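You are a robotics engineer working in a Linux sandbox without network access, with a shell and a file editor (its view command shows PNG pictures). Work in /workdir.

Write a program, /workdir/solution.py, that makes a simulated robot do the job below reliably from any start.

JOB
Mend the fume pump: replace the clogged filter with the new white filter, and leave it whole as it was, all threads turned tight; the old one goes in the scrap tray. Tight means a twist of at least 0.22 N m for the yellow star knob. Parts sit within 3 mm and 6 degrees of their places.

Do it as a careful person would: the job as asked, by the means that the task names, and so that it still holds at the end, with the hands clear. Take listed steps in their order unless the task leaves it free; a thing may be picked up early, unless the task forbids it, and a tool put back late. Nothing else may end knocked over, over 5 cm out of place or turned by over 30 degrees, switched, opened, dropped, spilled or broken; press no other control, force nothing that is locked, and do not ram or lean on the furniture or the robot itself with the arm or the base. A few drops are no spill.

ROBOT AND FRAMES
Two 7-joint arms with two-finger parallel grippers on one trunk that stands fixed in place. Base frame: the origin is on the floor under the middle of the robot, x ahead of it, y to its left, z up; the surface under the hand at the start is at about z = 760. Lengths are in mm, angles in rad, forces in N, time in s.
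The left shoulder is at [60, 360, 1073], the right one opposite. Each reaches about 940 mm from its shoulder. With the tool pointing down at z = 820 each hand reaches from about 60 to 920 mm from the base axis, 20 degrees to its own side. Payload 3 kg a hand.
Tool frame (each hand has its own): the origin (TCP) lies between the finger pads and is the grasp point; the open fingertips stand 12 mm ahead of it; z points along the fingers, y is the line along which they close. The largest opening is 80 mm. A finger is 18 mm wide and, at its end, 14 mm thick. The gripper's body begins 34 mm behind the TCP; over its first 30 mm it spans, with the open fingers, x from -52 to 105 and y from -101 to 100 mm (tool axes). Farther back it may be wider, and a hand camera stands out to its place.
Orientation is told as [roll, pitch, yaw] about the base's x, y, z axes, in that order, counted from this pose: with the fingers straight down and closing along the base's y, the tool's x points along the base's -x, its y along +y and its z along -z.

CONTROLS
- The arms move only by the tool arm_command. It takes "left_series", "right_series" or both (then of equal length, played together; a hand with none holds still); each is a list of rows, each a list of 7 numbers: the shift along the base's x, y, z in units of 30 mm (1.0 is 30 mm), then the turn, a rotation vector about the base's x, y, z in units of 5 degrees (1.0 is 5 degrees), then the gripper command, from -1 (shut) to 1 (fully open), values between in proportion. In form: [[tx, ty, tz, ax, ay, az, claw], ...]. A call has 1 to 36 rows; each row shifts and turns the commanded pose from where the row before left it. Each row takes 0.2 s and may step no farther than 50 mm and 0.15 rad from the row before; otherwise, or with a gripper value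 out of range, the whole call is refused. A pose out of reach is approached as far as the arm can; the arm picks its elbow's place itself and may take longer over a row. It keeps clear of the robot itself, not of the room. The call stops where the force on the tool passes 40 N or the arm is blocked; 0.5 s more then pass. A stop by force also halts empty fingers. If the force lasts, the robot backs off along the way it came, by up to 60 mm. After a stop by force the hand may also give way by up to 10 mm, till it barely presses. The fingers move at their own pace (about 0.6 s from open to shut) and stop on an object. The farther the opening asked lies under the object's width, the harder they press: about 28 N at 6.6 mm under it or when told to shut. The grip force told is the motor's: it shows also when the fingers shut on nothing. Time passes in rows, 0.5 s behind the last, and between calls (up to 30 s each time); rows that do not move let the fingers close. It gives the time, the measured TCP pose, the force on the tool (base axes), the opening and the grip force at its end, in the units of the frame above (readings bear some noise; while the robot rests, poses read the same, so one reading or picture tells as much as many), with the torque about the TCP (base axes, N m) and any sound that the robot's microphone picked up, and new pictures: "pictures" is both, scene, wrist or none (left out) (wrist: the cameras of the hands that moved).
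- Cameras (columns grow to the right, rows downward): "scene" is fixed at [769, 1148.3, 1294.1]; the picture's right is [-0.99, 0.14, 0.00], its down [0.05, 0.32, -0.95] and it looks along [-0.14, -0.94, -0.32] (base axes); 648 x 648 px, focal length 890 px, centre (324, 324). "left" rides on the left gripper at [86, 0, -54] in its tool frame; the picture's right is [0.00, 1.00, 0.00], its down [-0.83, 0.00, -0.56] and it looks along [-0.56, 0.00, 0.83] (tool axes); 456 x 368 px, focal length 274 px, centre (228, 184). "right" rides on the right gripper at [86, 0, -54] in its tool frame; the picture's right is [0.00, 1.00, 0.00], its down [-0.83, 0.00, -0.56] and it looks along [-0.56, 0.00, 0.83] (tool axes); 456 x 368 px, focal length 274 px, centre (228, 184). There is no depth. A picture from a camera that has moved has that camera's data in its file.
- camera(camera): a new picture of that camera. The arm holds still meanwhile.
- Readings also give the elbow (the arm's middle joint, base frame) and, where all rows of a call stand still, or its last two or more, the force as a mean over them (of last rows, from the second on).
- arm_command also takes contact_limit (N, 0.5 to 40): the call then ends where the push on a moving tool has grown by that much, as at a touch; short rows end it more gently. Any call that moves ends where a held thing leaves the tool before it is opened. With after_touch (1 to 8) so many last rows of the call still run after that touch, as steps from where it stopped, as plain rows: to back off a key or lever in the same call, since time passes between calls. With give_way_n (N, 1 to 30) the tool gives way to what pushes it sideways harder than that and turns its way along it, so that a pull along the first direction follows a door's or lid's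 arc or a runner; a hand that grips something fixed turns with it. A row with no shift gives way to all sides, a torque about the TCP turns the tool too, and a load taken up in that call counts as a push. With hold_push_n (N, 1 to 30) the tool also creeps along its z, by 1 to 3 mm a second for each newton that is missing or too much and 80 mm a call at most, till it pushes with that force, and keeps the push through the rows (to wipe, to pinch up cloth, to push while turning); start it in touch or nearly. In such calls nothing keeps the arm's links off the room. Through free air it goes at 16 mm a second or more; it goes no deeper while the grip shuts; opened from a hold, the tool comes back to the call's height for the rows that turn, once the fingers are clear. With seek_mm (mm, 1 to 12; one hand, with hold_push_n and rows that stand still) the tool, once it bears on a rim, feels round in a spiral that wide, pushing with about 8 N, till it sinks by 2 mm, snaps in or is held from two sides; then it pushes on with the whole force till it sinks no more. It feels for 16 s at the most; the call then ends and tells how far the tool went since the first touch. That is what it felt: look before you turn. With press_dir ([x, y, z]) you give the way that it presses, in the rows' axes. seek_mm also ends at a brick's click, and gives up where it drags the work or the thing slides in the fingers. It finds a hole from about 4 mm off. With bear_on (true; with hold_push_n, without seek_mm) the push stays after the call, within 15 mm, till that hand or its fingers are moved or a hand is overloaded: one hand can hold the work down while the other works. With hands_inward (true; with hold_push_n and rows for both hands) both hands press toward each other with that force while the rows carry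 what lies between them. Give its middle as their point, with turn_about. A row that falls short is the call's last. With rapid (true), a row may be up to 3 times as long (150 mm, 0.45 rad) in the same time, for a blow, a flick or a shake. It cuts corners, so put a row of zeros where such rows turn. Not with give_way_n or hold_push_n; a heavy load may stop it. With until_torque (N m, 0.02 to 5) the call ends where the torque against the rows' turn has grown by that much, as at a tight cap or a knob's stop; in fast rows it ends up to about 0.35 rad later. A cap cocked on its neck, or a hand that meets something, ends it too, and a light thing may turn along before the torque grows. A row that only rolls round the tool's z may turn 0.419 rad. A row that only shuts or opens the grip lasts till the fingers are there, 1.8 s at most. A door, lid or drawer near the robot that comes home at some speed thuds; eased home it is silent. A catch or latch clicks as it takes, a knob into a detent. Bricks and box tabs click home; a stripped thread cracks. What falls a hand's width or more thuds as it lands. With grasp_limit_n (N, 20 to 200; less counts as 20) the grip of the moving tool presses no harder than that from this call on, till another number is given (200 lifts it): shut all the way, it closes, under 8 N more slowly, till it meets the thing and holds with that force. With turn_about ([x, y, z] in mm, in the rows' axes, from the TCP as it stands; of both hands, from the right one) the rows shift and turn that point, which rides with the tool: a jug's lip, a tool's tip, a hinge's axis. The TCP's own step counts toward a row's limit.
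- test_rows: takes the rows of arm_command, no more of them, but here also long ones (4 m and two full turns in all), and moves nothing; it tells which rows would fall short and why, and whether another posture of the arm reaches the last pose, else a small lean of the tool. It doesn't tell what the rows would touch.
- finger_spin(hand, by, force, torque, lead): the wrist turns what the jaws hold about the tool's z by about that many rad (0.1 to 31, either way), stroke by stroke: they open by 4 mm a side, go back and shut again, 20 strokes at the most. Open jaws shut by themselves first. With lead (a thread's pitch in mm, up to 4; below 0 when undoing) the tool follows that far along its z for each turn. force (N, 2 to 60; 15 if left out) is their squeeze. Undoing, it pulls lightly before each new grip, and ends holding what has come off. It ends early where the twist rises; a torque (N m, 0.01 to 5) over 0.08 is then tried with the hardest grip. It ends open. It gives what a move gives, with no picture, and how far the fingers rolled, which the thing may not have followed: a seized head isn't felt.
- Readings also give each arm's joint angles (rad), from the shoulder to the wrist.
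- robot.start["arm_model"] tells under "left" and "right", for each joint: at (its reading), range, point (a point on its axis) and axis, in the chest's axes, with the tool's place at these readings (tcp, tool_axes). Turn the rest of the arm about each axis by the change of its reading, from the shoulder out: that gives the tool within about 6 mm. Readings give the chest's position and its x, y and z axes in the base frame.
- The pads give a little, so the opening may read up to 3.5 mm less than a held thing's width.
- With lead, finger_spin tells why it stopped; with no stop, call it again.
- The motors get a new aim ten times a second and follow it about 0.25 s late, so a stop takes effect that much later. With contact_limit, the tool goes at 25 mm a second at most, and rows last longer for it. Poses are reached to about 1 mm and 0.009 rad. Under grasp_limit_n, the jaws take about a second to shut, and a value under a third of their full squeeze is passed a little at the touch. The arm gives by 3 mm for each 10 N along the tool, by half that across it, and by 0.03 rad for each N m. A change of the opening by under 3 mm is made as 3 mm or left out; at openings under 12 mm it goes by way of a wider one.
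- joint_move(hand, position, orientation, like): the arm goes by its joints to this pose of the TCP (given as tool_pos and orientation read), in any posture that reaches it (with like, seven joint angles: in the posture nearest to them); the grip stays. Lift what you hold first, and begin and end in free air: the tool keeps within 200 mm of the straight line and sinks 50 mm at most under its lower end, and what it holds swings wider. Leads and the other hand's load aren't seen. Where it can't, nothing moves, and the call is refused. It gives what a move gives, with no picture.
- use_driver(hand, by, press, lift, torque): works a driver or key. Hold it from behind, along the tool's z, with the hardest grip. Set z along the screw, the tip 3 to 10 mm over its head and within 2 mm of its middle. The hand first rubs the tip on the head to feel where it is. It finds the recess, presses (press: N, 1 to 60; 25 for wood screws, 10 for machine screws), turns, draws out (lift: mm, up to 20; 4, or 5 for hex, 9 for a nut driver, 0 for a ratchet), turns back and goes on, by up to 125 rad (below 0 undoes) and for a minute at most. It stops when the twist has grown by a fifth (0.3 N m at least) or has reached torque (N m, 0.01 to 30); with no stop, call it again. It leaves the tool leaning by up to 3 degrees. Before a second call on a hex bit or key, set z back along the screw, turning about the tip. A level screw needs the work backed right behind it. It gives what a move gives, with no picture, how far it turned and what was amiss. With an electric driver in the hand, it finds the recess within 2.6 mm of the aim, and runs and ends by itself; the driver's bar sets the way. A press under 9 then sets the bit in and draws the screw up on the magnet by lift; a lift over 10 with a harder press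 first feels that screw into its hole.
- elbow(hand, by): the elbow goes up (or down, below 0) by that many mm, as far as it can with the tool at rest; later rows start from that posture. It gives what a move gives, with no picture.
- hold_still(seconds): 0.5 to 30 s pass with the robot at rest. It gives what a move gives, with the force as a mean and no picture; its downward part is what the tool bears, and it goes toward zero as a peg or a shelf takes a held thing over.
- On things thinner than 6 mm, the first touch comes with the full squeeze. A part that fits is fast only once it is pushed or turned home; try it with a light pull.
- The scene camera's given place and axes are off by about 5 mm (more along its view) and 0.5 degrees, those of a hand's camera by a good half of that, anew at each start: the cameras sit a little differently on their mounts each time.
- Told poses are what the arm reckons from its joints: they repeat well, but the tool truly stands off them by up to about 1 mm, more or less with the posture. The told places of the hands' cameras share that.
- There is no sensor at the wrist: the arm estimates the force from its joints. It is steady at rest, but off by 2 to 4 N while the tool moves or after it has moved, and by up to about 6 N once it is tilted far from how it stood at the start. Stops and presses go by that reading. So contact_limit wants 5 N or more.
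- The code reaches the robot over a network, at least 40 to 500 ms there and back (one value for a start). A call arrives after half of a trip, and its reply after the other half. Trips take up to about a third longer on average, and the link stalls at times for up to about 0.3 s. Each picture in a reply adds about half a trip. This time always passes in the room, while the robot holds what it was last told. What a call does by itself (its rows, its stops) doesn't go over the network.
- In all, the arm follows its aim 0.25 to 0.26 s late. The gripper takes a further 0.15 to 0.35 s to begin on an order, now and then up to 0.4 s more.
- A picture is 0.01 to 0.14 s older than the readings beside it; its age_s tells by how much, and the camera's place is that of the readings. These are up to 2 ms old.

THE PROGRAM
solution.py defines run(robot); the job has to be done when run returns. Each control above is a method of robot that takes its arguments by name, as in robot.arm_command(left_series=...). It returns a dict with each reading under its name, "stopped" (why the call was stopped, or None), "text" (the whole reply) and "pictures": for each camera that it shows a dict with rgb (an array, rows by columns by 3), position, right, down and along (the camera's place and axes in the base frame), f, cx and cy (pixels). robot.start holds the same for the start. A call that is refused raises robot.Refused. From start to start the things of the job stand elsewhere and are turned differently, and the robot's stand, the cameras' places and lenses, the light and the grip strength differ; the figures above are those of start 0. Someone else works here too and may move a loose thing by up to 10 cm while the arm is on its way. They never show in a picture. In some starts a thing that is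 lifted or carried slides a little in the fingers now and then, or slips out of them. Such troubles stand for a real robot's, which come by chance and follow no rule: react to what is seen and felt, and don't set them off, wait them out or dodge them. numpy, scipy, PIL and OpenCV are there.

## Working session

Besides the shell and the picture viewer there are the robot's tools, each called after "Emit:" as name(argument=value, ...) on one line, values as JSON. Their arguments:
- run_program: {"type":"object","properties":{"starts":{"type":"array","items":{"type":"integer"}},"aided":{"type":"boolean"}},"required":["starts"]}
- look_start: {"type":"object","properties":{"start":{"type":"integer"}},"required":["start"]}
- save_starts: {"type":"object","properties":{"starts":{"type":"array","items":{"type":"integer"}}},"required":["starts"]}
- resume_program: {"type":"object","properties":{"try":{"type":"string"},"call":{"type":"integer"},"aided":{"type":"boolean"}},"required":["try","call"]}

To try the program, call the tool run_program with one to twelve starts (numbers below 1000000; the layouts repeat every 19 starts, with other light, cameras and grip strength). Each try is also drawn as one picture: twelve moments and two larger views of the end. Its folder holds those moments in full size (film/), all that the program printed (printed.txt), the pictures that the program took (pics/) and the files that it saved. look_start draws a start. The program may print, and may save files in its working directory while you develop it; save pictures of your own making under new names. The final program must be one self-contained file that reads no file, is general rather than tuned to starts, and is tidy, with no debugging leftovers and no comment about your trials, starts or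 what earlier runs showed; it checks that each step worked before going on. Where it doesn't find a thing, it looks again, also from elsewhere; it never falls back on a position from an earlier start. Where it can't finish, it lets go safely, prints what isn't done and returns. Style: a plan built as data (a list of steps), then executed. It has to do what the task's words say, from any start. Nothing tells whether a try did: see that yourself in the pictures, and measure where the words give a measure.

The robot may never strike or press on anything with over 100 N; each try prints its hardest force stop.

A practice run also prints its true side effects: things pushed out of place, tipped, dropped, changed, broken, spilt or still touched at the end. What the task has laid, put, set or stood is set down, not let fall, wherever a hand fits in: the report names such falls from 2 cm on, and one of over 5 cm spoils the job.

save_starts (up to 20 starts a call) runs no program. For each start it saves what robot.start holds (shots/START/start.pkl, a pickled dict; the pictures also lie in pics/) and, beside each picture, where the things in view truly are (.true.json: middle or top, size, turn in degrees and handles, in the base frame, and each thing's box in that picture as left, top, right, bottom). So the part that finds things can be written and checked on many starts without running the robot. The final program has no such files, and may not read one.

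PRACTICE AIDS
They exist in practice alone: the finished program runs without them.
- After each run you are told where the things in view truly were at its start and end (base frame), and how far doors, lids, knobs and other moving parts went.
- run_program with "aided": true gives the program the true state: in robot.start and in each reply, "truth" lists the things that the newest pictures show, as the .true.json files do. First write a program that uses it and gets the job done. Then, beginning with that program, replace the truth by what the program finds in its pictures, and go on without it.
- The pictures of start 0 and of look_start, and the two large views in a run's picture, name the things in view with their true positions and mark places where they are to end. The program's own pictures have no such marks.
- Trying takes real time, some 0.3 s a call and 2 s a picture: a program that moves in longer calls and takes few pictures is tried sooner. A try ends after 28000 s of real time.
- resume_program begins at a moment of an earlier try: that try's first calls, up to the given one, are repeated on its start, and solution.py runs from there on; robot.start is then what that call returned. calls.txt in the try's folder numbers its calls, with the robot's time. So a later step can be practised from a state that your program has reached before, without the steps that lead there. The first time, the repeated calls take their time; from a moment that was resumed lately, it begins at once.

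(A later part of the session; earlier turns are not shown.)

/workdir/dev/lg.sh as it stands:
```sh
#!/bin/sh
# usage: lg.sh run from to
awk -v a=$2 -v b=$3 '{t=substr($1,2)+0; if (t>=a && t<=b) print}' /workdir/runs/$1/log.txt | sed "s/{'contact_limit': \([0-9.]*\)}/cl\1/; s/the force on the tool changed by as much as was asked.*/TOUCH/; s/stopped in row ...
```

Emit:
run_program(starts=[108,109,110,111,112,113,115,116,117,118,123,124], aided=true)

```text
start 108: the program ran to its end; ended at 580 s after 244 calls; force stops 0; side effects: none; picture: runs/014_start108/film.png
truly, at the start (base frame, mm): white filter middle [798.0, -163.0, 782.0], turned 11.0 degrees; clamp disc middle [735.0, 20.0, 877.0], turned -90.0 degrees; clear cover middle [735.0, 20.0, 861.0], turned -90.0 degrees; yellow star knob middle [735.0, 20.0, 912.0], turned -90.0 degrees; clogged filter middle [735.0, 20.0, 848.0], turned -90.0 degrees; scrap tray top [765.0, 265.0, 762.0], turned -90.0 degrees; hex key middle [865.0, -140.0, 762.0], turned -85.0 degrees; marker pen middle [865.0, -300.0, 769.0], turned -94.0 degrees; fume pump middle [735.0, 57.0, 836.0], turned -90.0 degrees; pasted lamp board middle [930.0, -280.0, 762.0], turned -98.0 degrees
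truly, at the end (base frame, mm): white filter middle [736.0, 18.0, 848.0], turned 14.0 degrees; clamp disc middle [736.0, 18.0, 877.0], turned -84.0 degrees; clear cover middle [736.0, 18.0, 860.0], turned -91.0 degrees; yellow star knob middle [736.0, 18.0, 912.0], turned 29.0 degrees; clogged filter middle [762.0, 266.0, 784.0], turned -70.0 degrees; scrap tray top [766.0, 265.0, 762.0], turned -90.0 degrees
truly, parts that move: parts scale tare button slides from 0 (shut) to 2 (open) mm: -0 at the start, -0 to -0 on the way, -0 at the end; cell tester button slides from 0 (shut) to 7 (open) mm: -0 at the start, -0 to -0 on the way, -0 at the end; reflow plate dial turns from 0 (shut) to 120 (open) degrees: 0 at the start, 0 to 0 on the way, 0 at the end; cell tester contact slides from 0 (shut) to 7 (open) mm: -0 at the start, -0 to -0 on the way, -0 at the end
[580] The pump is mended.

start 109: the program ran to its end; ended at 538 s after 274 calls; force stops 0; side effects: none; picture: runs/014_start109/film.png
truly, at the start (base frame, mm): white filter middle [632.0, -142.0, 782.0], turned 171.0 degrees; clamp disc middle [685.0, -30.0, 877.0], turned -90.0 degrees; clear cover middle [685.0, -30.0, 861.0], turned -90.0 degrees; yellow star knob middle [685.0, -30.0, 912.0], turned -90.0 degrees; clogged filter middle [685.0, -30.0, 848.0], turned -90.0 degrees; scrap tray top [715.0, 215.0, 762.0], turned -90.0 degrees; scrap tray middle [715.0, 215.0, 770.0], turned -90.0 degrees; fume pump middle [685.0, 7.0, 836.0], turned -90.0 degrees
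truly, at the end (base frame, mm): white filter middle [685.0, -32.0, 848.0], turned 170.0 degrees; clamp disc middle [685.0, -31.0, 877.0], turned -87.0 degrees; clear cover middle [686.0, -31.0, 860.0], turned -91.0 degrees; yellow star knob middle [685.0, -31.0, 912.0], turned 80.0 degrees; clogged filter middle [714.0, 216.0, 784.0], turned -70.0 degrees; scrap tray top [716.0, 215.0, 762.0], turned -90.0 degrees
truly, parts that move: parts scale tare button slides from 0 (shut) to 2 (open) mm: -0 at the start, -0 to -0 on the way, -0 at the end; cell tester button slides from 0 (shut) to 7 (open) mm: -0 at the start, -0 to -0 on the way, -0 at the end; reflow plate dial turns from 0 (shut) to 120 (open) degrees: 0 at the start, 0 to 0 on the way, 0 at the end; cell tester contact slides from 0 (shut) to 7 (open) mm: -0 at the start, -0 to -0 on the way, -0 at the end
[278] Trouble with the step 'fit the new filter': the white filter has slipped out of the fingers.
[538] The pump is mended.

start 110: the program ran to its end; ended at 526 s after 259 calls; force stops 0; side effects: none; picture: runs/014_start110/film.png
truly, at the start (base frame, mm): white filter middle [694.0, -210.0, 782.0], turned 64.0 degrees; clamp disc middle [735.0, -80.0, 877.0], turned -90.0 degrees; clear cover middle [735.0, -80.0, 861.0], turned -90.0 degrees; yellow star knob middle [735.0, -80.0, 912.0], turned -90.0 degrees; clogged filter middle [735.0, -80.0, 848.0], turned -90.0 degrees; scrap tray top [765.0, 165.0, 762.0], turned -90.0 degrees; scrap tray middle [765.0, 165.0, 770.0], turned -90.0 degrees; fume pump middle [735.0, -43.0, 836.0], turned -90.0 degrees
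truly, at the end (base frame, mm): white filter middle [734.0, -82.0, 848.0], turned 53.0 degrees; clamp disc middle [735.0, -81.0, 877.0], turned -90.0 degrees; clear cover middle [735.0, -81.0, 860.0], turned -85.0 degrees; yellow star knob middle [735.0, -81.0, 912.0], turned 71.0 degrees; clogged filter middle [763.0, 165.0, 784.0], turned -72.0 degrees; scrap tray top [765.0, 165.0, 762.0], turned -90.0 degrees
truly, parts that move: parts scale tare button slides from 0 (shut) to 2 (open) mm: -0 at the start, -0 to -0 on the way, -0 at the end; cell tester button slides from 0 (shut) to 7 (open) mm: -0 at the start, -0 to -0 on the way, -0 at the end; reflow plate dial turns from 0 (shut) to 120 (open) degrees: 0 at the start, 0 to 0 on the way, 0 at the end; cell tester contact slides from 0 (shut) to 7 (open) mm: -0 at the start, -0 to -0 on the way, -0 at the end
[280] Trouble with the step 'fit the new filter': the white filter has slipped out of the fingers.
[526] The pump is mended.

start 111: the program ran to its end; ended at 543 s after 248 calls; force stops 0; side effects: none; picture: runs/014_start111/film.png
truly, at the start (base frame, mm): white filter middle [658.0, -195.0, 782.0], turned 65.0 degrees; clamp disc middle [635.0, -30.0, 877.0], turned -90.0 degrees; clear cover middle [635.0, -30.0, 861.0], turned -90.0 degrees; yellow star knob middle [635.0, -30.0, 912.0], turned -90.0 degrees; clogged filter middle [635.0, -30.0, 848.0], turned -90.0 degrees; scrap tray top [665.0, 215.0, 762.0], turned -90.0 degrees; scrap tray middle [665.0, 215.0, 770.0], turned -90.0 degrees; sticky notes middle [990.0, 290.0, 1125.0], turned -90.0 degrees; cross screwdriver middle [775.0, 210.0, 772.0], turned -87.0 degrees; parts scale tare button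 middle [784.0, 355.0, 779.0], slid to -0.0 (shut 0.0, open 2.0); fume pump middle [635.0, 7.0, 836.0], turned -90.0 degrees; magnifying glass middle [980.0, -110.0, 1129.0], turned -90.0 degrees; insulating tape middle [990.0, 429.0, 1148.0], turned -90.0 degrees; insulating tape middle [990.0, 430.0, 1129.0], turned -90.0 degrees; insulating tape middle [990.0, 428.0, 1167.0], turned -90.0 degrees; pliers middle [842.0, 220.0, 768.0], turned -96.0 degrees
truly, at the end (base frame, mm): white filter middle [634.0, -32.0, 848.0], turned 46.0 degrees; clamp disc middle [634.0, -32.0, 877.0], turned -87.0 degrees; clear cover middle [634.0, -31.0, 860.0], turned -93.0 degrees; yellow star knob middle [634.0, -31.0, 912.0], turned 65.0 degrees; clogged filter middle [663.0, 216.0, 784.0], turned -69.0 degrees; scrap tray top [665.0, 215.0, 762.0], turned -90.0 degrees
truly, parts that move: parts scale tare button slides from 0 (shut) to 2 (open) mm: -0 at the start, -0 to -0 on the way, -0 at the end; cell tester button slides from 0 (shut) to 7 (open) mm: -0 at the start, -0 to -0 on the way, -0 at the end; reflow plate dial turns from 0 (shut) to 120 (open) degrees: 0 at the start, 0 to 0 on the way, 0 at the end; cell tester contact slides from 0 (shut) to 7 (open) mm: -0 at the start, -0 to -0 on the way, -0 at the end
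[543] The pump is mended.

start 112: the program ran to its end; ended at 563 s after 252 calls; force stops 0; side effects: none; picture: runs/014_start112/film.png
truly, at the start (base frame, mm): white filter middle [732.0, -111.0, 782.0], turned -152.0 degrees; clamp disc middle [685.0, 20.0, 877.0], turned -90.0 degrees; clear cover middle [685.0, 20.0, 861.0], turned -90.0 degrees; yellow star knob middle [685.0, 20.0, 912.0], turned -90.0 degrees; clogged filter middle [685.0, 20.0, 848.0], turned -90.0 degrees; scrap tray top [715.0, 265.0, 762.0], turned -90.0 degrees; marker pen middle [815.0, -300.0, 769.0], turned -94.0 degrees; hex key middle [815.0, -140.0, 762.0], turned -85.0 degrees; magnifying glass middle [1030.0, -60.0, 1129.0], turned -90.0 degrees; scrap tray middle [715.0, 265.0, 770.0], turned -90.0 degrees; fume pump middle [685.0, 57.0, 836.0], turned -90.0 degrees
truly, at the end (base frame, mm): white filter middle [686.0, 19.0, 848.0], turned -163.0 degrees; clamp disc middle [686.0, 19.0, 877.0], turned -81.0 degrees; clear cover middle [686.0, 19.0, 860.0], turned -91.0 degrees; yellow star knob middle [685.0, 19.0, 912.0], turned 30.0 degrees; clogged filter middle [713.0, 265.0, 784.0], turned -75.0 degrees; scrap tray top [715.0, 265.0, 762.0], turned -90.0 degrees
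truly, parts that move: parts scale tare button slides from 0 (shut) to 2 (open) mm: -0 at the start, -0 to -0 on the way, -0 at the end; cell tester button slides from 0 (shut) to 7 (open) mm: -0 at the start, -0 to -0 on the way, -0 at the end; reflow plate dial turns from 0 (shut) to 120 (open) degrees: 0 at the start, 0 to 0 on the way, 0 at the end; cell tester contact slides from 0 (shut) to 7 (open) mm: -0 at the start, -0 to -0 on the way, -0 at the end
[563] The pump is mended.

start 113: the program ran to its end; ended at 300 s after 146 calls; force stops 0; side effects: none; picture: runs/014_start113/film.png
truly, at the start (base frame, mm): white filter middle [657.0, -217.0, 782.0], turned 6.0 degrees; clamp disc middle [735.0, 20.0, 877.0], turned -90.0 degrees; clear cover middle [735.0, 20.0, 861.0], turned -90.0 degrees; yellow star knob middle [735.0, 20.0, 912.0], turned -90.0 degrees; clogged filter middle [735.0, 20.0, 848.0], turned -90.0 degrees; scrap tray top [765.0, 265.0, 762.0], turned -90.0 degrees; fume pump middle [735.0, 57.0, 836.0], turned -90.0 degrees; scrap tray middle [765.0, 265.0, 770.0], turned -90.0 degrees
truly, at the end (base frame, mm): white filter middle [657.0, -217.0, 782.0], turned 6.0 degrees; clamp disc middle [790.0, -153.0, 767.0], turned -28.0 degrees; clear cover middle [684.0, -475.0, 800.0], turned -130.0 degrees; yellow star knob middle [748.0, -316.0, 771.0], turned -117.0 degrees; clogged filter middle [735.0, 20.0, 848.0], turned -90.0 degrees; scrap tray top [765.0, 265.0, 762.0], turned -90.0 degrees
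truly, parts that move: parts scale tare button slides from 0 (shut) to 2 (open) mm: -0 at the start, -0 to -0 on the way, -0 at the end; cell tester button slides from 0 (shut) to 7 (open) mm: -0 at the start, -0 to -0 on the way, -0 at the end; reflow plate dial turns from 0 (shut) to 120 (open) degrees: 0 at the start, 0 to 0 on the way, 0 at the end; cell tester contact slides from 0 (shut) to 7 (open) mm: -0 at the start, -0 to -0 on the way, -0 at the end
[203] Trouble with the step 'set the clamp disc aside': the clamp disc has slipped out of the fingers.
[225] Trouble with the step 'set the clamp disc aside': the clamp disc is nowhere to be seen.
[248] Trouble with the step 'set the clamp disc aside': the clamp disc is nowhere to be seen.
[272] Trouble with the step 'set the clamp disc aside': the clamp disc is nowhere to be seen.
[296] Trouble with the step 'set the clamp disc aside': the clamp disc is nowhere to be seen.
[300] Not done: set the clamp disc aside; put the clogged filter in the scrap tray; fit the new filter; put the clamp disc back; put the cover back; screw the knob on tight.

start 115: the program ran to its end; ended at 499 s after 257 calls; force stops 0; side effects: none; picture: runs/014_start115/film.png
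truly, at the start (base frame, mm): white filter middle [564.0, -106.0, 782.0], turned 4.0 degrees; clamp disc middle [635.0, 20.0, 877.0], turned -90.0 degrees; clear cover middle [635.0, 20.0, 861.0], turned -90.0 degrees; yellow star knob middle [635.0, 20.0, 912.0], turned -90.0 degrees; clogged filter middle [635.0, 20.0, 848.0], turned -90.0 degrees; scrap tray top [665.0, 265.0, 762.0], turned -90.0 degrees; scrap tray middle [665.0, 265.0, 770.0], turned -90.0 degrees; fume pump middle [635.0, 57.0, 836.0], turned -90.0 degrees; hex key middle [765.0, -140.0, 762.0], turned -85.0 degrees; cross screwdriver middle [775.0, 260.0, 772.0], turned -87.0 degrees; marker pen middle [765.0, -300.0, 769.0], turned -94.0 degrees
truly, at the end (base frame, mm): white filter middle [634.0, 19.0, 848.0], turned 31.0 degrees; clamp disc middle [635.0, 20.0, 877.0], turned -71.0 degrees; clear cover middle [635.0, 19.0, 860.0], turned -91.0 degrees; yellow star knob middle [635.0, 19.0, 912.0], turned -35.0 degrees; clogged filter middle [662.0, 264.0, 784.0], turned -68.0 degrees; scrap tray top [665.0, 265.0, 762.0], turned -90.0 degrees
truly, parts that move: parts scale tare button slides from 0 (shut) to 2 (open) mm: -0 at the start, -0 to -0 on the way, -0 at the end; cell tester button slides from 0 (shut) to 7 (open) mm: -0 at the start, -0 to -0 on the way, -0 at the end; reflow plate dial turns from 0 (shut) to 120 (open) degrees: 0 at the start, 0 to 0 on the way, 0 at the end; cell tester contact slides from 0 (shut) to 7 (open) mm: -0 at the start, -0 to -0 on the way, -0 at the end
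[264] Trouble with the step 'fit the new filter': the white filter has slipped out of the fingers.
[499] The pump is mended.

start 116: the program ran to its end; ended at 521 s after 259 calls; force stops 0; side effects: none; picture: runs/014_start116/film.png
truly, at the start (base frame, mm): white filter middle [783.0, -186.0, 782.0], turned -103.0 degrees; clamp disc middle [735.0, -30.0, 877.0], turned -90.0 degrees; clear cover middle [735.0, -30.0, 861.0], turned -90.0 degrees; yellow star knob middle [735.0, -30.0, 912.0], turned -90.0 degrees; clogged filter middle [735.0, -30.0, 848.0], turned -90.0 degrees; scrap tray top [765.0, 215.0, 762.0], turned -90.0 degrees; hex key middle [865.0, -190.0, 762.0], turned -85.0 degrees; marker pen middle [865.0, -350.0, 769.0], turned -94.0 degrees; fume pump middle [735.0, 7.0, 836.0], turned -90.0 degrees; scrap tray middle [765.0, 215.0, 770.0], turned -90.0 degrees; pasted lamp board middle [930.0, -330.0, 762.0], turned -98.0 degrees
truly, at the end (base frame, mm): white filter middle [733.0, -33.0, 848.0], turned -114.0 degrees; clamp disc middle [733.0, -33.0, 877.0], turned 79.0 degrees; clear cover middle [734.0, -33.0, 860.0], turned -95.0 degrees; yellow star knob middle [733.0, -33.0, 912.0], turned 8.0 degrees; clogged filter middle [763.0, 216.0, 784.0], turned -71.0 degrees; scrap tray top [766.0, 215.0, 762.0], turned -90.0 degrees
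truly, parts that move: parts scale tare button slides from 0 (shut) to 2 (open) mm: -0 at the start, -0 to -0 on the way, -0 at the end; cell tester button slides from 0 (shut) to 7 (open) mm: -0 at the start, -0 to -0 on the way, -0 at the end; reflow plate dial turns from 0 (shut) to 120 (open) degrees: 0 at the start, 0 to 0 on the way, 0 at the end; cell tester contact slides from 0 (shut) to 7 (open) mm: -0 at the start, -0 to -0 on the way, -0 at the end
[521] The pump is mended.

start 117: the program ran to its end; ended at 545 s after 257 calls; force stops 0; side effects: none; picture: runs/014_start117/film.png
truly, at the start (base frame, mm): white filter middle [489.0, -95.0, 782.0], turned 102.0 degrees; clamp disc middle [585.0, 20.0, 877.0], turned -90.0 degrees; clear cover middle [585.0, 20.0, 861.0], turned -90.0 degrees; yellow star knob middle [585.0, 20.0, 912.0], turned -90.0 degrees; clogged filter middle [585.0, 20.0, 848.0], turned -90.0 degrees; scrap tray top [615.0, 265.0, 762.0], turned -90.0 degrees; magnifying glass middle [930.0, -60.0, 1129.0], turned -90.0 degrees; hex key middle [715.0, -140.0, 762.0], turned -85.0 degrees; safety goggles middle [1010.0, -280.0, 1157.0], turned -90.0 degrees; scrap tray middle [615.0, 265.0, 770.0], turned -90.0 degrees; marker pen middle [715.0, -300.0, 769.0], turned -94.0 degrees; cross screwdriver middle [725.0, 260.0, 772.0], turned -87.0 degrees; cooling tray middle [800.0, -80.0, 768.0], turned -90.0 degrees; pasted lamp board middle [780.0, -280.0, 762.0], turned -98.0 degrees; parts scale tare button middle [734.0, 405.0, 779.0], slid to -0.0 (shut 0.0, open 2.0); fume pump middle [585.0, 57.0, 836.0], turned -90.0 degrees
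truly, at the end (base frame, mm): white filter middle [585.0, 19.0, 848.0], turned 106.0 degrees; clamp disc middle [585.0, 19.0, 877.0], turned -77.0 degrees; clear cover middle [585.0, 19.0, 860.0], turned -92.0 degrees; yellow star knob middle [584.0, 19.0, 912.0], turned -34.0 degrees; clogged filter middle [613.0, 266.0, 784.0], turned -66.0 degrees; scrap tray top [615.0, 265.0, 762.0], turned -90.0 degrees; scrap tray middle [615.0, 265.0, 770.0], turned -90.0 degrees; parts scale tare button middle [734.0, 405.0, 779.0], slid to -0.0 (shut 0.0, open 2.0); aa battery middle [736.0, -516.0, 767.0], turned -104.0 degrees
truly, parts that move: parts scale tare button slides from 0 (shut) to 2 (open) mm: -0 at the start, -0 to -0 on the way, -0 at the end; reflow plate dial turns from 0 (shut) to 120 (open) degrees: 0 at the start, 0 to 0 on the way, 0 at the end; cell tester button slides from 0 (shut) to 7 (open) mm: -0 at the start, -0 to -0 on the way, -0 at the end; cell tester contact slides from 0 (shut) to 7 (open) mm: -0 at the start, -0 to -0 on the way, -0 at the end
[545] The pump is mended.

start 118: the program ran to its end; ended at 521 s after 254 calls; force stops 0; side effects: none; picture: runs/014_start118/film.png
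truly, at the start (base frame, mm): white filter middle [657.0, -131.0, 782.0], turned 168.0 degrees; clamp disc middle [735.0, 20.0, 877.0], turned -90.0 degrees; clear cover middle [735.0, 20.0, 861.0], turned -90.0 degrees; yellow star knob middle [735.0, 20.0, 912.0], turned -90.0 degrees; clogged filter middle [735.0, 20.0, 848.0], turned -90.0 degrees; scrap tray top [765.0, 265.0, 762.0], turned -90.0 degrees; scrap tray middle [765.0, 265.0, 770.0], turned -90.0 degrees
truly, at the end (base frame, mm): white filter middle [735.0, 18.0, 848.0], turned 174.0 degrees; clamp disc middle [734.0, 18.0, 877.0], turned -4.0 degrees; clear cover middle [734.0, 18.0, 860.0], turned -92.0 degrees; yellow star knob middle [734.0, 18.0, 912.0], turned 10.0 degrees; clogged filter middle [765.0, 265.0, 784.0], turned -72.0 degrees; scrap tray top [765.0, 265.0, 762.0], turned -90.0 degrees
truly, parts that move: parts scale tare button slides from 0 (shut) to 2 (open) mm: -0 at the start, -0 to -0 on the way, -0 at the end; cell tester button slides from 0 (shut) to 7 (open) mm: -0 at the start, -0 to -0 on the way, -0 at the end; reflow plate dial turns from 0 (shut) to 120 (open) degrees: 0 at the start, 0 to 0 on the way, 0 at the end; cell tester contact slides from 0 (shut) to 7 (open) mm: -0 at the start, -0 to -0 on the way, -0 at the end
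[521] The pump is mended.

start 123: the program ran to its end; ended at 323 s after 126 calls; force stops 0; side effects: none; picture: runs/014_start123/film.png
truly, at the start (base frame, mm): white filter middle [784.0, -102.0, 782.0], turned -153.0 degrees; clamp disc middle [785.0, 20.0, 877.0], turned -90.0 degrees; clear cover middle [785.0, 20.0, 861.0], turned -90.0 degrees; yellow star knob middle [785.0, 20.0, 912.0], turned -90.0 degrees; clogged filter middle [785.0, 20.0, 848.0], turned -90.0 degrees; scrap tray top [815.0, 265.0, 762.0], turned -90.0 degrees
truly, at the end (base frame, mm): white filter middle [784.0, -102.0, 782.0], turned -153.0 degrees; clamp disc middle [785.0, 18.0, 877.0], turned -90.0 degrees; clear cover middle [785.0, 19.0, 887.0], turned -88.0 degrees; yellow star knob middle [797.0, -236.0, 771.0], turned -51.0 degrees; clogged filter middle [786.0, 18.0, 848.0], turned -90.0 degrees; scrap tray top [815.0, 265.0, 762.0], turned -90.0 degrees
truly, parts that move: parts scale tare button slides from 0 (shut) to 2 (open) mm: -0 at the start, -0 to -0 on the way, -0 at the end; cell tester button slides from 0 (shut) to 7 (open) mm: -0 at the start, -0 to -0 on the way, -0 at the end; reflow plate dial turns from 0 (shut) to 120 (open) degrees: 0 at the start, 0 to 0 on the way, 0 at the end; cell tester contact slides from 0 (shut) to 7 (open) mm: -0 at the start, -0 to -0 on the way, -0 at the end
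[306] Trouble with the step 'set the cover aside': the clear cover has slipped out of the fingers.
[311] Trouble with the step 'set the clamp disc aside': no hand can take the clamp disc where it stands.
[313] Trouble with the step 'set the clamp disc aside': no hand can take the clamp disc where it stands.
[315] Trouble with the step 'set the clamp disc aside': no hand can take the clamp disc where it stands.
[317] Trouble with the step 'set the clamp disc aside': no hand can take the clamp disc where it stands.
[319] Trouble with the step 'set the clamp disc aside': no hand can take the clamp disc where it stands.
[323] Not done: set the clamp disc aside; put the clogged filter in the scrap tray; fit the new filter; put the clamp disc back; put the cover back; screw the knob on tight.

start 124: the program ran to its end; ended at 575 s after 256 calls; force stops 0; side effects: none; picture: runs/014_start124/film.png
truly, at the start (base frame, mm): white filter middle [692.0, -257.0, 782.0], turned -141.0 degrees; clamp disc middle [785.0, -80.0, 877.0], turned -90.0 degrees; clear cover middle [785.0, -80.0, 861.0], turned -90.0 degrees; yellow star knob middle [785.0, -80.0, 912.0], turned -90.0 degrees; clogged filter middle [785.0, -80.0, 848.0], turned -90.0 degrees; scrap tray top [815.0, 165.0, 762.0], turned -90.0 degrees; scrap tray middle [815.0, 165.0, 770.0], turned -90.0 degrees
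truly, at the end (base frame, mm): white filter middle [785.0, -81.0, 848.0], turned -130.0 degrees; clamp disc middle [784.0, -81.0, 877.0], turned -79.0 degrees; clear cover middle [784.0, -81.0, 860.0], turned -91.0 degrees; yellow star knob middle [785.0, -81.0, 912.0], turned 13.0 degrees; clogged filter middle [811.0, 167.0, 784.0], turned -73.0 degrees; scrap tray top [815.0, 165.0, 762.0], turned -90.0 degrees
truly, parts that move: parts scale tare button slides from 0 (shut) to 2 (open) mm: -0 at the start, -0 to -0 on the way, -0 at the end; cell tester button slides from 0 (shut) to 7 (open) mm: -0 at the start, -0 to -0 on the way, -0 at the end; reflow plate dial turns from 0 (shut) to 120 (open) degrees: 0 at the start, 0 to 0 on the way, 0 at the end; cell tester contact slides from 0 (shut) to 7 (open) mm: -0 at the start, -0 to -0 on the way, -0 at the end
[575] The pump is mended.
```

```bash
cd /workdir/dev; ./lg.sh 014_start113 190 226 170 | cut -c1-170; echo; ./lg.sh 014_start123 296 312 170
```

```text
[192.8 #83] r 18 [735.1,20.4,931.8] [-0.3 -0.1 29.2] F [1.0,1.3,1.1] T 0.08 gap 42.5 e[-0.2 0.4 0.3] 
[193.7 #84] pic 13 right [735.1,20.2,931.7] gap 42.5
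[193.7 #84] seek_near fume pump [735. 19.9 835.5] head 0 tilt 0.0 r=0.66 (0.0s) TRUE [735.0,57.0,836.0] yaw -90.0 tilt 0
[193.7 #84] seek_near clamp disc [734.9 19.9 876.9] head 0 tilt 0.0 r=0.64 (0.0s) TRUE [735.0,20.0,877.0] yaw -90.0 tilt 0
[194.7 #85] r 1 [734.6,19.8,915.8] [ 0. 0.3 29.7] F [0.4,0.5,0.1] T 0.23 gap 42.5 e[-0.5 -0.2 -0.7] 
[197.0 #86] r 8 cl8 [734.9,20.0,886.6] [ 0. 0.3 29.7] F [0.8,1.0,0.5] T 0.33 gap 42.5 
[198.7 #87] r 1 [734.9,19.9,886.4] [ 0. 0.3 29.7] F [0.6,0.5,0.9] T 0.3 gap 18.5 e[ 0. -0. -0.1] 
[201.4 #88] r 10 cl10 [734.6,20.5,935.5] [ 0. 0.3 29.7] F [0.1,0.7,-0.5] T -0.07 gap 18.5 
[203.3 #89] r 14 [763.0,-133.0,949.4] [ 0.1 0.1 17.7] F [1.5,1.4,0.3] T 0.02 gap 0.0 e[-15.3 81.8 126. ] row7 the held thing left the tool; the commanded pose is now the 
[203.3 #89] PRINT Trouble with the step 'set the clamp disc aside': the clamp disc has slipped out of the fingers.
[204.8 #90] r 1 [763.3,-132.9,949.6] [ 0. 0.1 17.7] F [0.2,1.0,0.6] T 0.1 gap 80.0 e[0.3 0.1 0.2] 
[205.6 #91] r 1 [763.3,-132.9,952.1] [ 0. 0.1 17.7] F [0.1,0.6,-0.6] T -0.01 gap 80.0 e[ 0.1 0. -0.3] 
[205.6 #91] STEP set the clamp disc aside
[207.3 #92] r 5 [682.2,-159.3,1088.9] [ 0. 0.1 17.7] F [-0.4,2.0,-0.2] T -0.01 gap 80.0 e[ 0.1 -0.2 -1.1] 
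[208.1 #93] pic 14 right [682.3,-159.2,1089.4] gap 80.0
[208.1 #93] seek_wide clamp disc [ 795.3 -151.9 766.9] head -0 tilt 0.0 r=0.49 (1.0s) TRUE [790.0,-153.0,767.0] yaw -28.0 tilt 180
[210.4 #94] r 3 [687.1,-41.2,1090.4] [-0.1 0.2 26.8] F [1.0,-0.4,1.2] T -0.05 gap 80.0 e[-0.1 0.3 0.4] 
[211.2 #95] pic 15 right [687.4,-41.9,1090.1] gap 80.0
[211.2 #95] seek_wide clamp disc [ 795.7 -154.7 766.9] head 0 tilt 0.0 r=0.48 (1.0s) TRUE [790.0,-153.0,767.0] yaw -28.0 tilt 180
[214.1 #96] r 6 [678.4,-274.2,1090.2] [ 0.2 -0.2 7.8] F [0.7,2.0,0.2] T -0.04 gap 80.0 e[-0.4 0.4 0.2] 
[215.0 #97] pic 16 right [678.7,-274.4,1090.4] gap 80.0
[215.0 #97] seek_wide clamp disc [ 789. -154.4 766.9] head 0 tilt 0.0 r=0.47 (0.8s) TRUE [790.0,-153.0,767.0] yaw -28.0 tilt 180
[217.3 #98] r 4 [741.8,-157.0,1090.4] [ 0. 0. 16.7] F [-0.1,0.3,-0.7] T -0.11 gap 80.0 e[0.2 0.2 0.4] 
[218.1 #99] pic 17 right [741.9,-156.8,1089.9] gap 80.0
[218.1 #99] seek_wide clamp disc [ 793.2 -151.9 766.9] head 0 tilt 0.0 r=0.55 (0.8s) TRUE [790.0,-153.0,767.0] yaw -28.0 tilt 180
[220.6 #100] r 3 [746.1,-38.8,1090.4] [ 0. -0.1 25.2] F [1.1,1.6,0.3] T -0.13 gap 80.0 e[0.1 0.2 0.4] 
[221.4 #101] pic 18 right [745.5,-38.9,1090.0] gap 80.0
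[221.4 #101] seek_wide clamp disc [ 793.8 -155.1 766.9] head -0 tilt 0.0 r=0.50 (0.9s) TRUE [790.0,-153.0,767.0] yaw -28.0 tilt 180
[224.3 #102] r 6 [738.4,-272.7,1089.9] [ 0.2 -0.1 6.9] F [-0.1,0.5,-0.1] T 0.01 gap 80.0 e[-0.3 1. -0.1] 
[225.1 #103] pic 19 right [738.3,-273.8,1089.9] gap 80.0
[225.1 #103] seek_wide clamp disc [ 915.4 -125.9 766.9] head -0 tilt 0.0 r=0.56 (0.7s) TRUE [790.0,-153.0,767.0] yaw -28.0 tilt 180
[225.1 #103] PRINT Trouble with the step 'set the clamp disc aside': the clamp disc is nowhere to be seen.

[296.8 #109] pic 10 right [785.2,18.8,946.0] gap 53.2
[296.8 #109] seek_near fume pump [785.8 19.2 835.5] head 0 tilt 0.0 r=0.67 (0.0s) TRUE [785.0,56.0,836.0] yaw -90.0 tilt 0
[296.8 #109] seek_near clear cover [785.4 18.5 860.3] head 0 tilt 0.0 r=0.69 (0.0s) TRUE [785.0,18.0,861.0] yaw -90.0 tilt 0
[297.9 #110] r 1 [785.5,19.1,931.0] [ 0. -15. 27.5] F [-0.8,-0.9,0.9] T 0.03 gap 53.2 e[-0.1 0.2 -0. ] 
[300.3 #111] r 8 cl8 [785.4,19.5,902.4] [ 0. -15. 27.5] F [-0.8,-0.6,5.4] T 0.1 gap 53.2 
[301.8 #112] r 1 [786.3,18.7,902.6] [ 0. -15.1 27.5] F [0.2,0.7,5.6] T 0.22 gap 27.3 e[ 0.8 -0.6 0.9] 
[305.8 #113] r 20 cl10 [785.4,18.7,988.5] [ 0.1 -15.1 27.5] F [-1.2,-2.2,0.1] T -0.01 gap 0.0 row18 the held thing left the tool; the commanded pose is now th stopped in 
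[305.8 #113] PRINT Trouble with the step 'set the cover aside': the clear cover has slipped out of the fingers.
[307.5 #114] r 1 [785.3,18.6,988.1] [ 0.1 -15.1 27.5] F [-0.8,-2.4,0.0] T 0.05 gap 79.8 e[-0.3 -0.2 -0.4] 
[308.4 #115] r 1 [785.3,18.6,988.1] [ 0.1 -15.1 27.5] F [-0.9,-2.2,0.0] T 0.02 gap 79.8 e[-0.2 -0.1 -0.2] 
[308.4 #115] STEP set the cover aside
[310.0 #116] r 4 [710.4,-20.4,1089.9] [-0.1 -0.1 27.6] F [0.7,-1.3,1.1] T -0.07 gap 79.8 e[ 0.3 0.2 -0.1] 
[311.0 #117] pic 11 right [710.4,-20.7,1090.6] gap 79.8
[311.0 #117] seek_wide clear cover [799.7 33.7 860.2] head 0 tilt 0.0 r=0.61 (0.2s) TRUE [785.0,19.0,887.0] yaw -88.0 tilt 10
[311.0 #117] STEP set the clamp disc aside
[311.0 #117] PRINT Trouble with the step 'set the clamp disc aside': no hand can take the clamp disc where it stands.
```

```bash
cd /workdir/dev; for s in 109 110 115; do echo == $s; grep -a -B3 -A7 "PRINT Trouble" ../runs/014_start$s/log.txt | sed 's/  */ /g; s/, /,/g' | grep -v "pic \|STEP" | cut -c1-190; done
```

```text
== 109
[274.4 #122] r 8 {'contact_limit': 8} [633.1,-141.4,806.8] [ 0. -30.2 31. ] F [0.3,2.7,0.8] T -0.01 gap 77.2 
[276.1 #123] r 1 [633.1,-141.4,806.7] [ 0. -30.2 31. ] F [0.6,2.7,0.6] T 0.0 gap 50.5 e[ 0.1 0.4 -0.2] 
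[277.8 #124] r 9 [632.1,-142.2,922.4] [ 0. -30. 30.9] F [0.0,0.8,-0.3] T -0.07 gap 0.0 e[ 34.7 -74.8 -57.3] stopped in row 4 (right hand): the held thing left the tool; the commanded pose is
[277.8 #124] PRINT Trouble with the step 'fit the new filter': the white filter has slipped out of the fingers.
[279.1 #125] r 1 [632.6,-142.3,922.5] [ 0. -30. 30.9] F [-0.7,0.2,-0.4] T 0.04 gap 80.0 e[ 0.5 -0.1 0.1] 
[280.0 #126] r 1 [632.2,-142.9,951.9] [ 0. -30. 30.9] F [-0.3,2.3,-0.1] T -0.2 gap 80.0 e[-0.1 -0.7 -0.5] 
[281.7 #127] r 5 [552.2,-172.4,1090.8] [ 0.1 0. 20.8] F [0.2,0.4,0.2] T 0.08 gap 80.0 e[-0.5 0. 0.8] 
[282.5 #128] seek_wide white filter [ 636.5 -153.7 781.6] head 7 tilt 0.0 r=0.89 (0.3s) TRUE [637.0,-154.0,782.0] yaw 165.0 tilt 0
[285.3 #129] r 9 [636.9,-153.2,851.7] [ 0. -30. 19.6] F [0.2,0.7,-0.3] T 0.0 gap 76.9 e[ 0.4 0.5 -0.3] 
== 110
[276.7 #122] r 8 {'contact_limit': 8} [693.3,-210.4,805.9] [ 0.3 -30. 13.5] F [-0.3,0.9,0.8] T -0.08 gap 76.6 
[278.4 #123] r 1 [693.3,-210.3,805.9] [ -0.1 -29.9 13.3] F [1.1,1.2,1.1] T -0.08 gap 50.4 e[-0.1 0.1 -0.5] 
[279.8 #124] r 10 [693.0,-209.9,929.8] [ -0.1 -30.1 13.2] F [0.0,0.9,0.0] T -0.19 gap 15.2 e[ 47.5 -100. -49.1] stopped in row 4 (right hand): the held thing left the tool; the commanded pos
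[279.8 #124] PRINT Trouble with the step 'fit the new filter': the white filter has slipped out of the fingers.
[281.3 #125] r 1 [693.0,-209.8,930.1] [ -0.1 -30.2 13.3] F [-0.1,0.9,0.3] T -0.2 gap 79.6 e[0. 0.1 0.3] 
[282.1 #126] r 1 [692.9,-210.0,951.9] [ -0.1 -30.1 13.3] F [0.6,1.4,-0.5] T -0.18 gap 79.6 e[-0.1 -0.1 -0.5] 
[283.7 #127] r 5 [610.1,-230.1,1090.5] [ 0. -0.1 13.5] F [-0.1,0.2,-0.6] T 0.03 gap 79.6 e[-0.2 -0.6 0.5] 
[284.6 #128] seek_wide white filter [ 692.1 -205. 781.6] head -9 tilt 0.0 r=0.86 (0.4s) TRUE [694.0,-205.0,782.0] yaw 45.0 tilt 0
[287.5 #129] r 9 [692.6,-203.9,852.3] [ 0.3 -30. 13.6] F [0.9,0.9,0.3] T -0.14 gap 79.6 e[0.5 1.1 0.3] 
== 115
[260.9 #122] r 8 {'contact_limit': 8} [565.0,-106.1,806.9] [ -0.1 -30.1 26.7] F [1.3,0.7,0.0] T 0.06 gap 76.8 
[262.7 #123] r 1 [564.9,-106.0,806.7] [ -0.1 -30.1 26.8] F [1.3,0.7,0.0] T 0.06 gap 50.7 e[ 0. 0. -0.2] 
[264.2 #124] r 9 [564.8,-106.4,948.4] [ 0.1 -29.9 26.5] F [2.4,-0.2,-2.3] T 0.18 gap 0.0 e[ 12.6 -79.6 -31.3] stopped in row 5 (right hand): the held thing left the tool; the commanded pose 
[264.2 #124] PRINT Trouble with the step 'fit the new filter': the white filter has slipped out of the fingers.
[265.5 #125] r 1 [564.8,-106.0,948.5] [ 0.1 -29.9 26.5] F [2.3,0.5,0.6] T 0.12 gap 79.6 e[0. 0.4 0.1] 
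[266.3 #126] r 1 [564.8,-106.1,952.0] [ 0.2 -29.9 26.5] F [2.1,1.4,0.0] T 0.17 gap 79.6 e[ 0. 0.1 -0.4] 
[267.8 #127] r 5 [488.7,-144.6,1090.5] [-0.1 -0.1 26.8] F [1.0,1.8,-0.6] T -0.15 gap 79.6 e[-0.2 -0.1 0.5] 
[268.6 #128] seek_wide white filter [551. -92.5 781.7] head 2 tilt 0.0 r=0.87 (0.4s) TRUE [551.0,-91.0,782.0] yaw 27.0 tilt 0
[271.4 #129] r 9 [550.9,-92.9,851.4] [ 0.2 -29.9 28.6] F [2.0,0.3,-0.1] T 0.13 gap 79.6 e[-0.1 -0.4 -0.6] 
```

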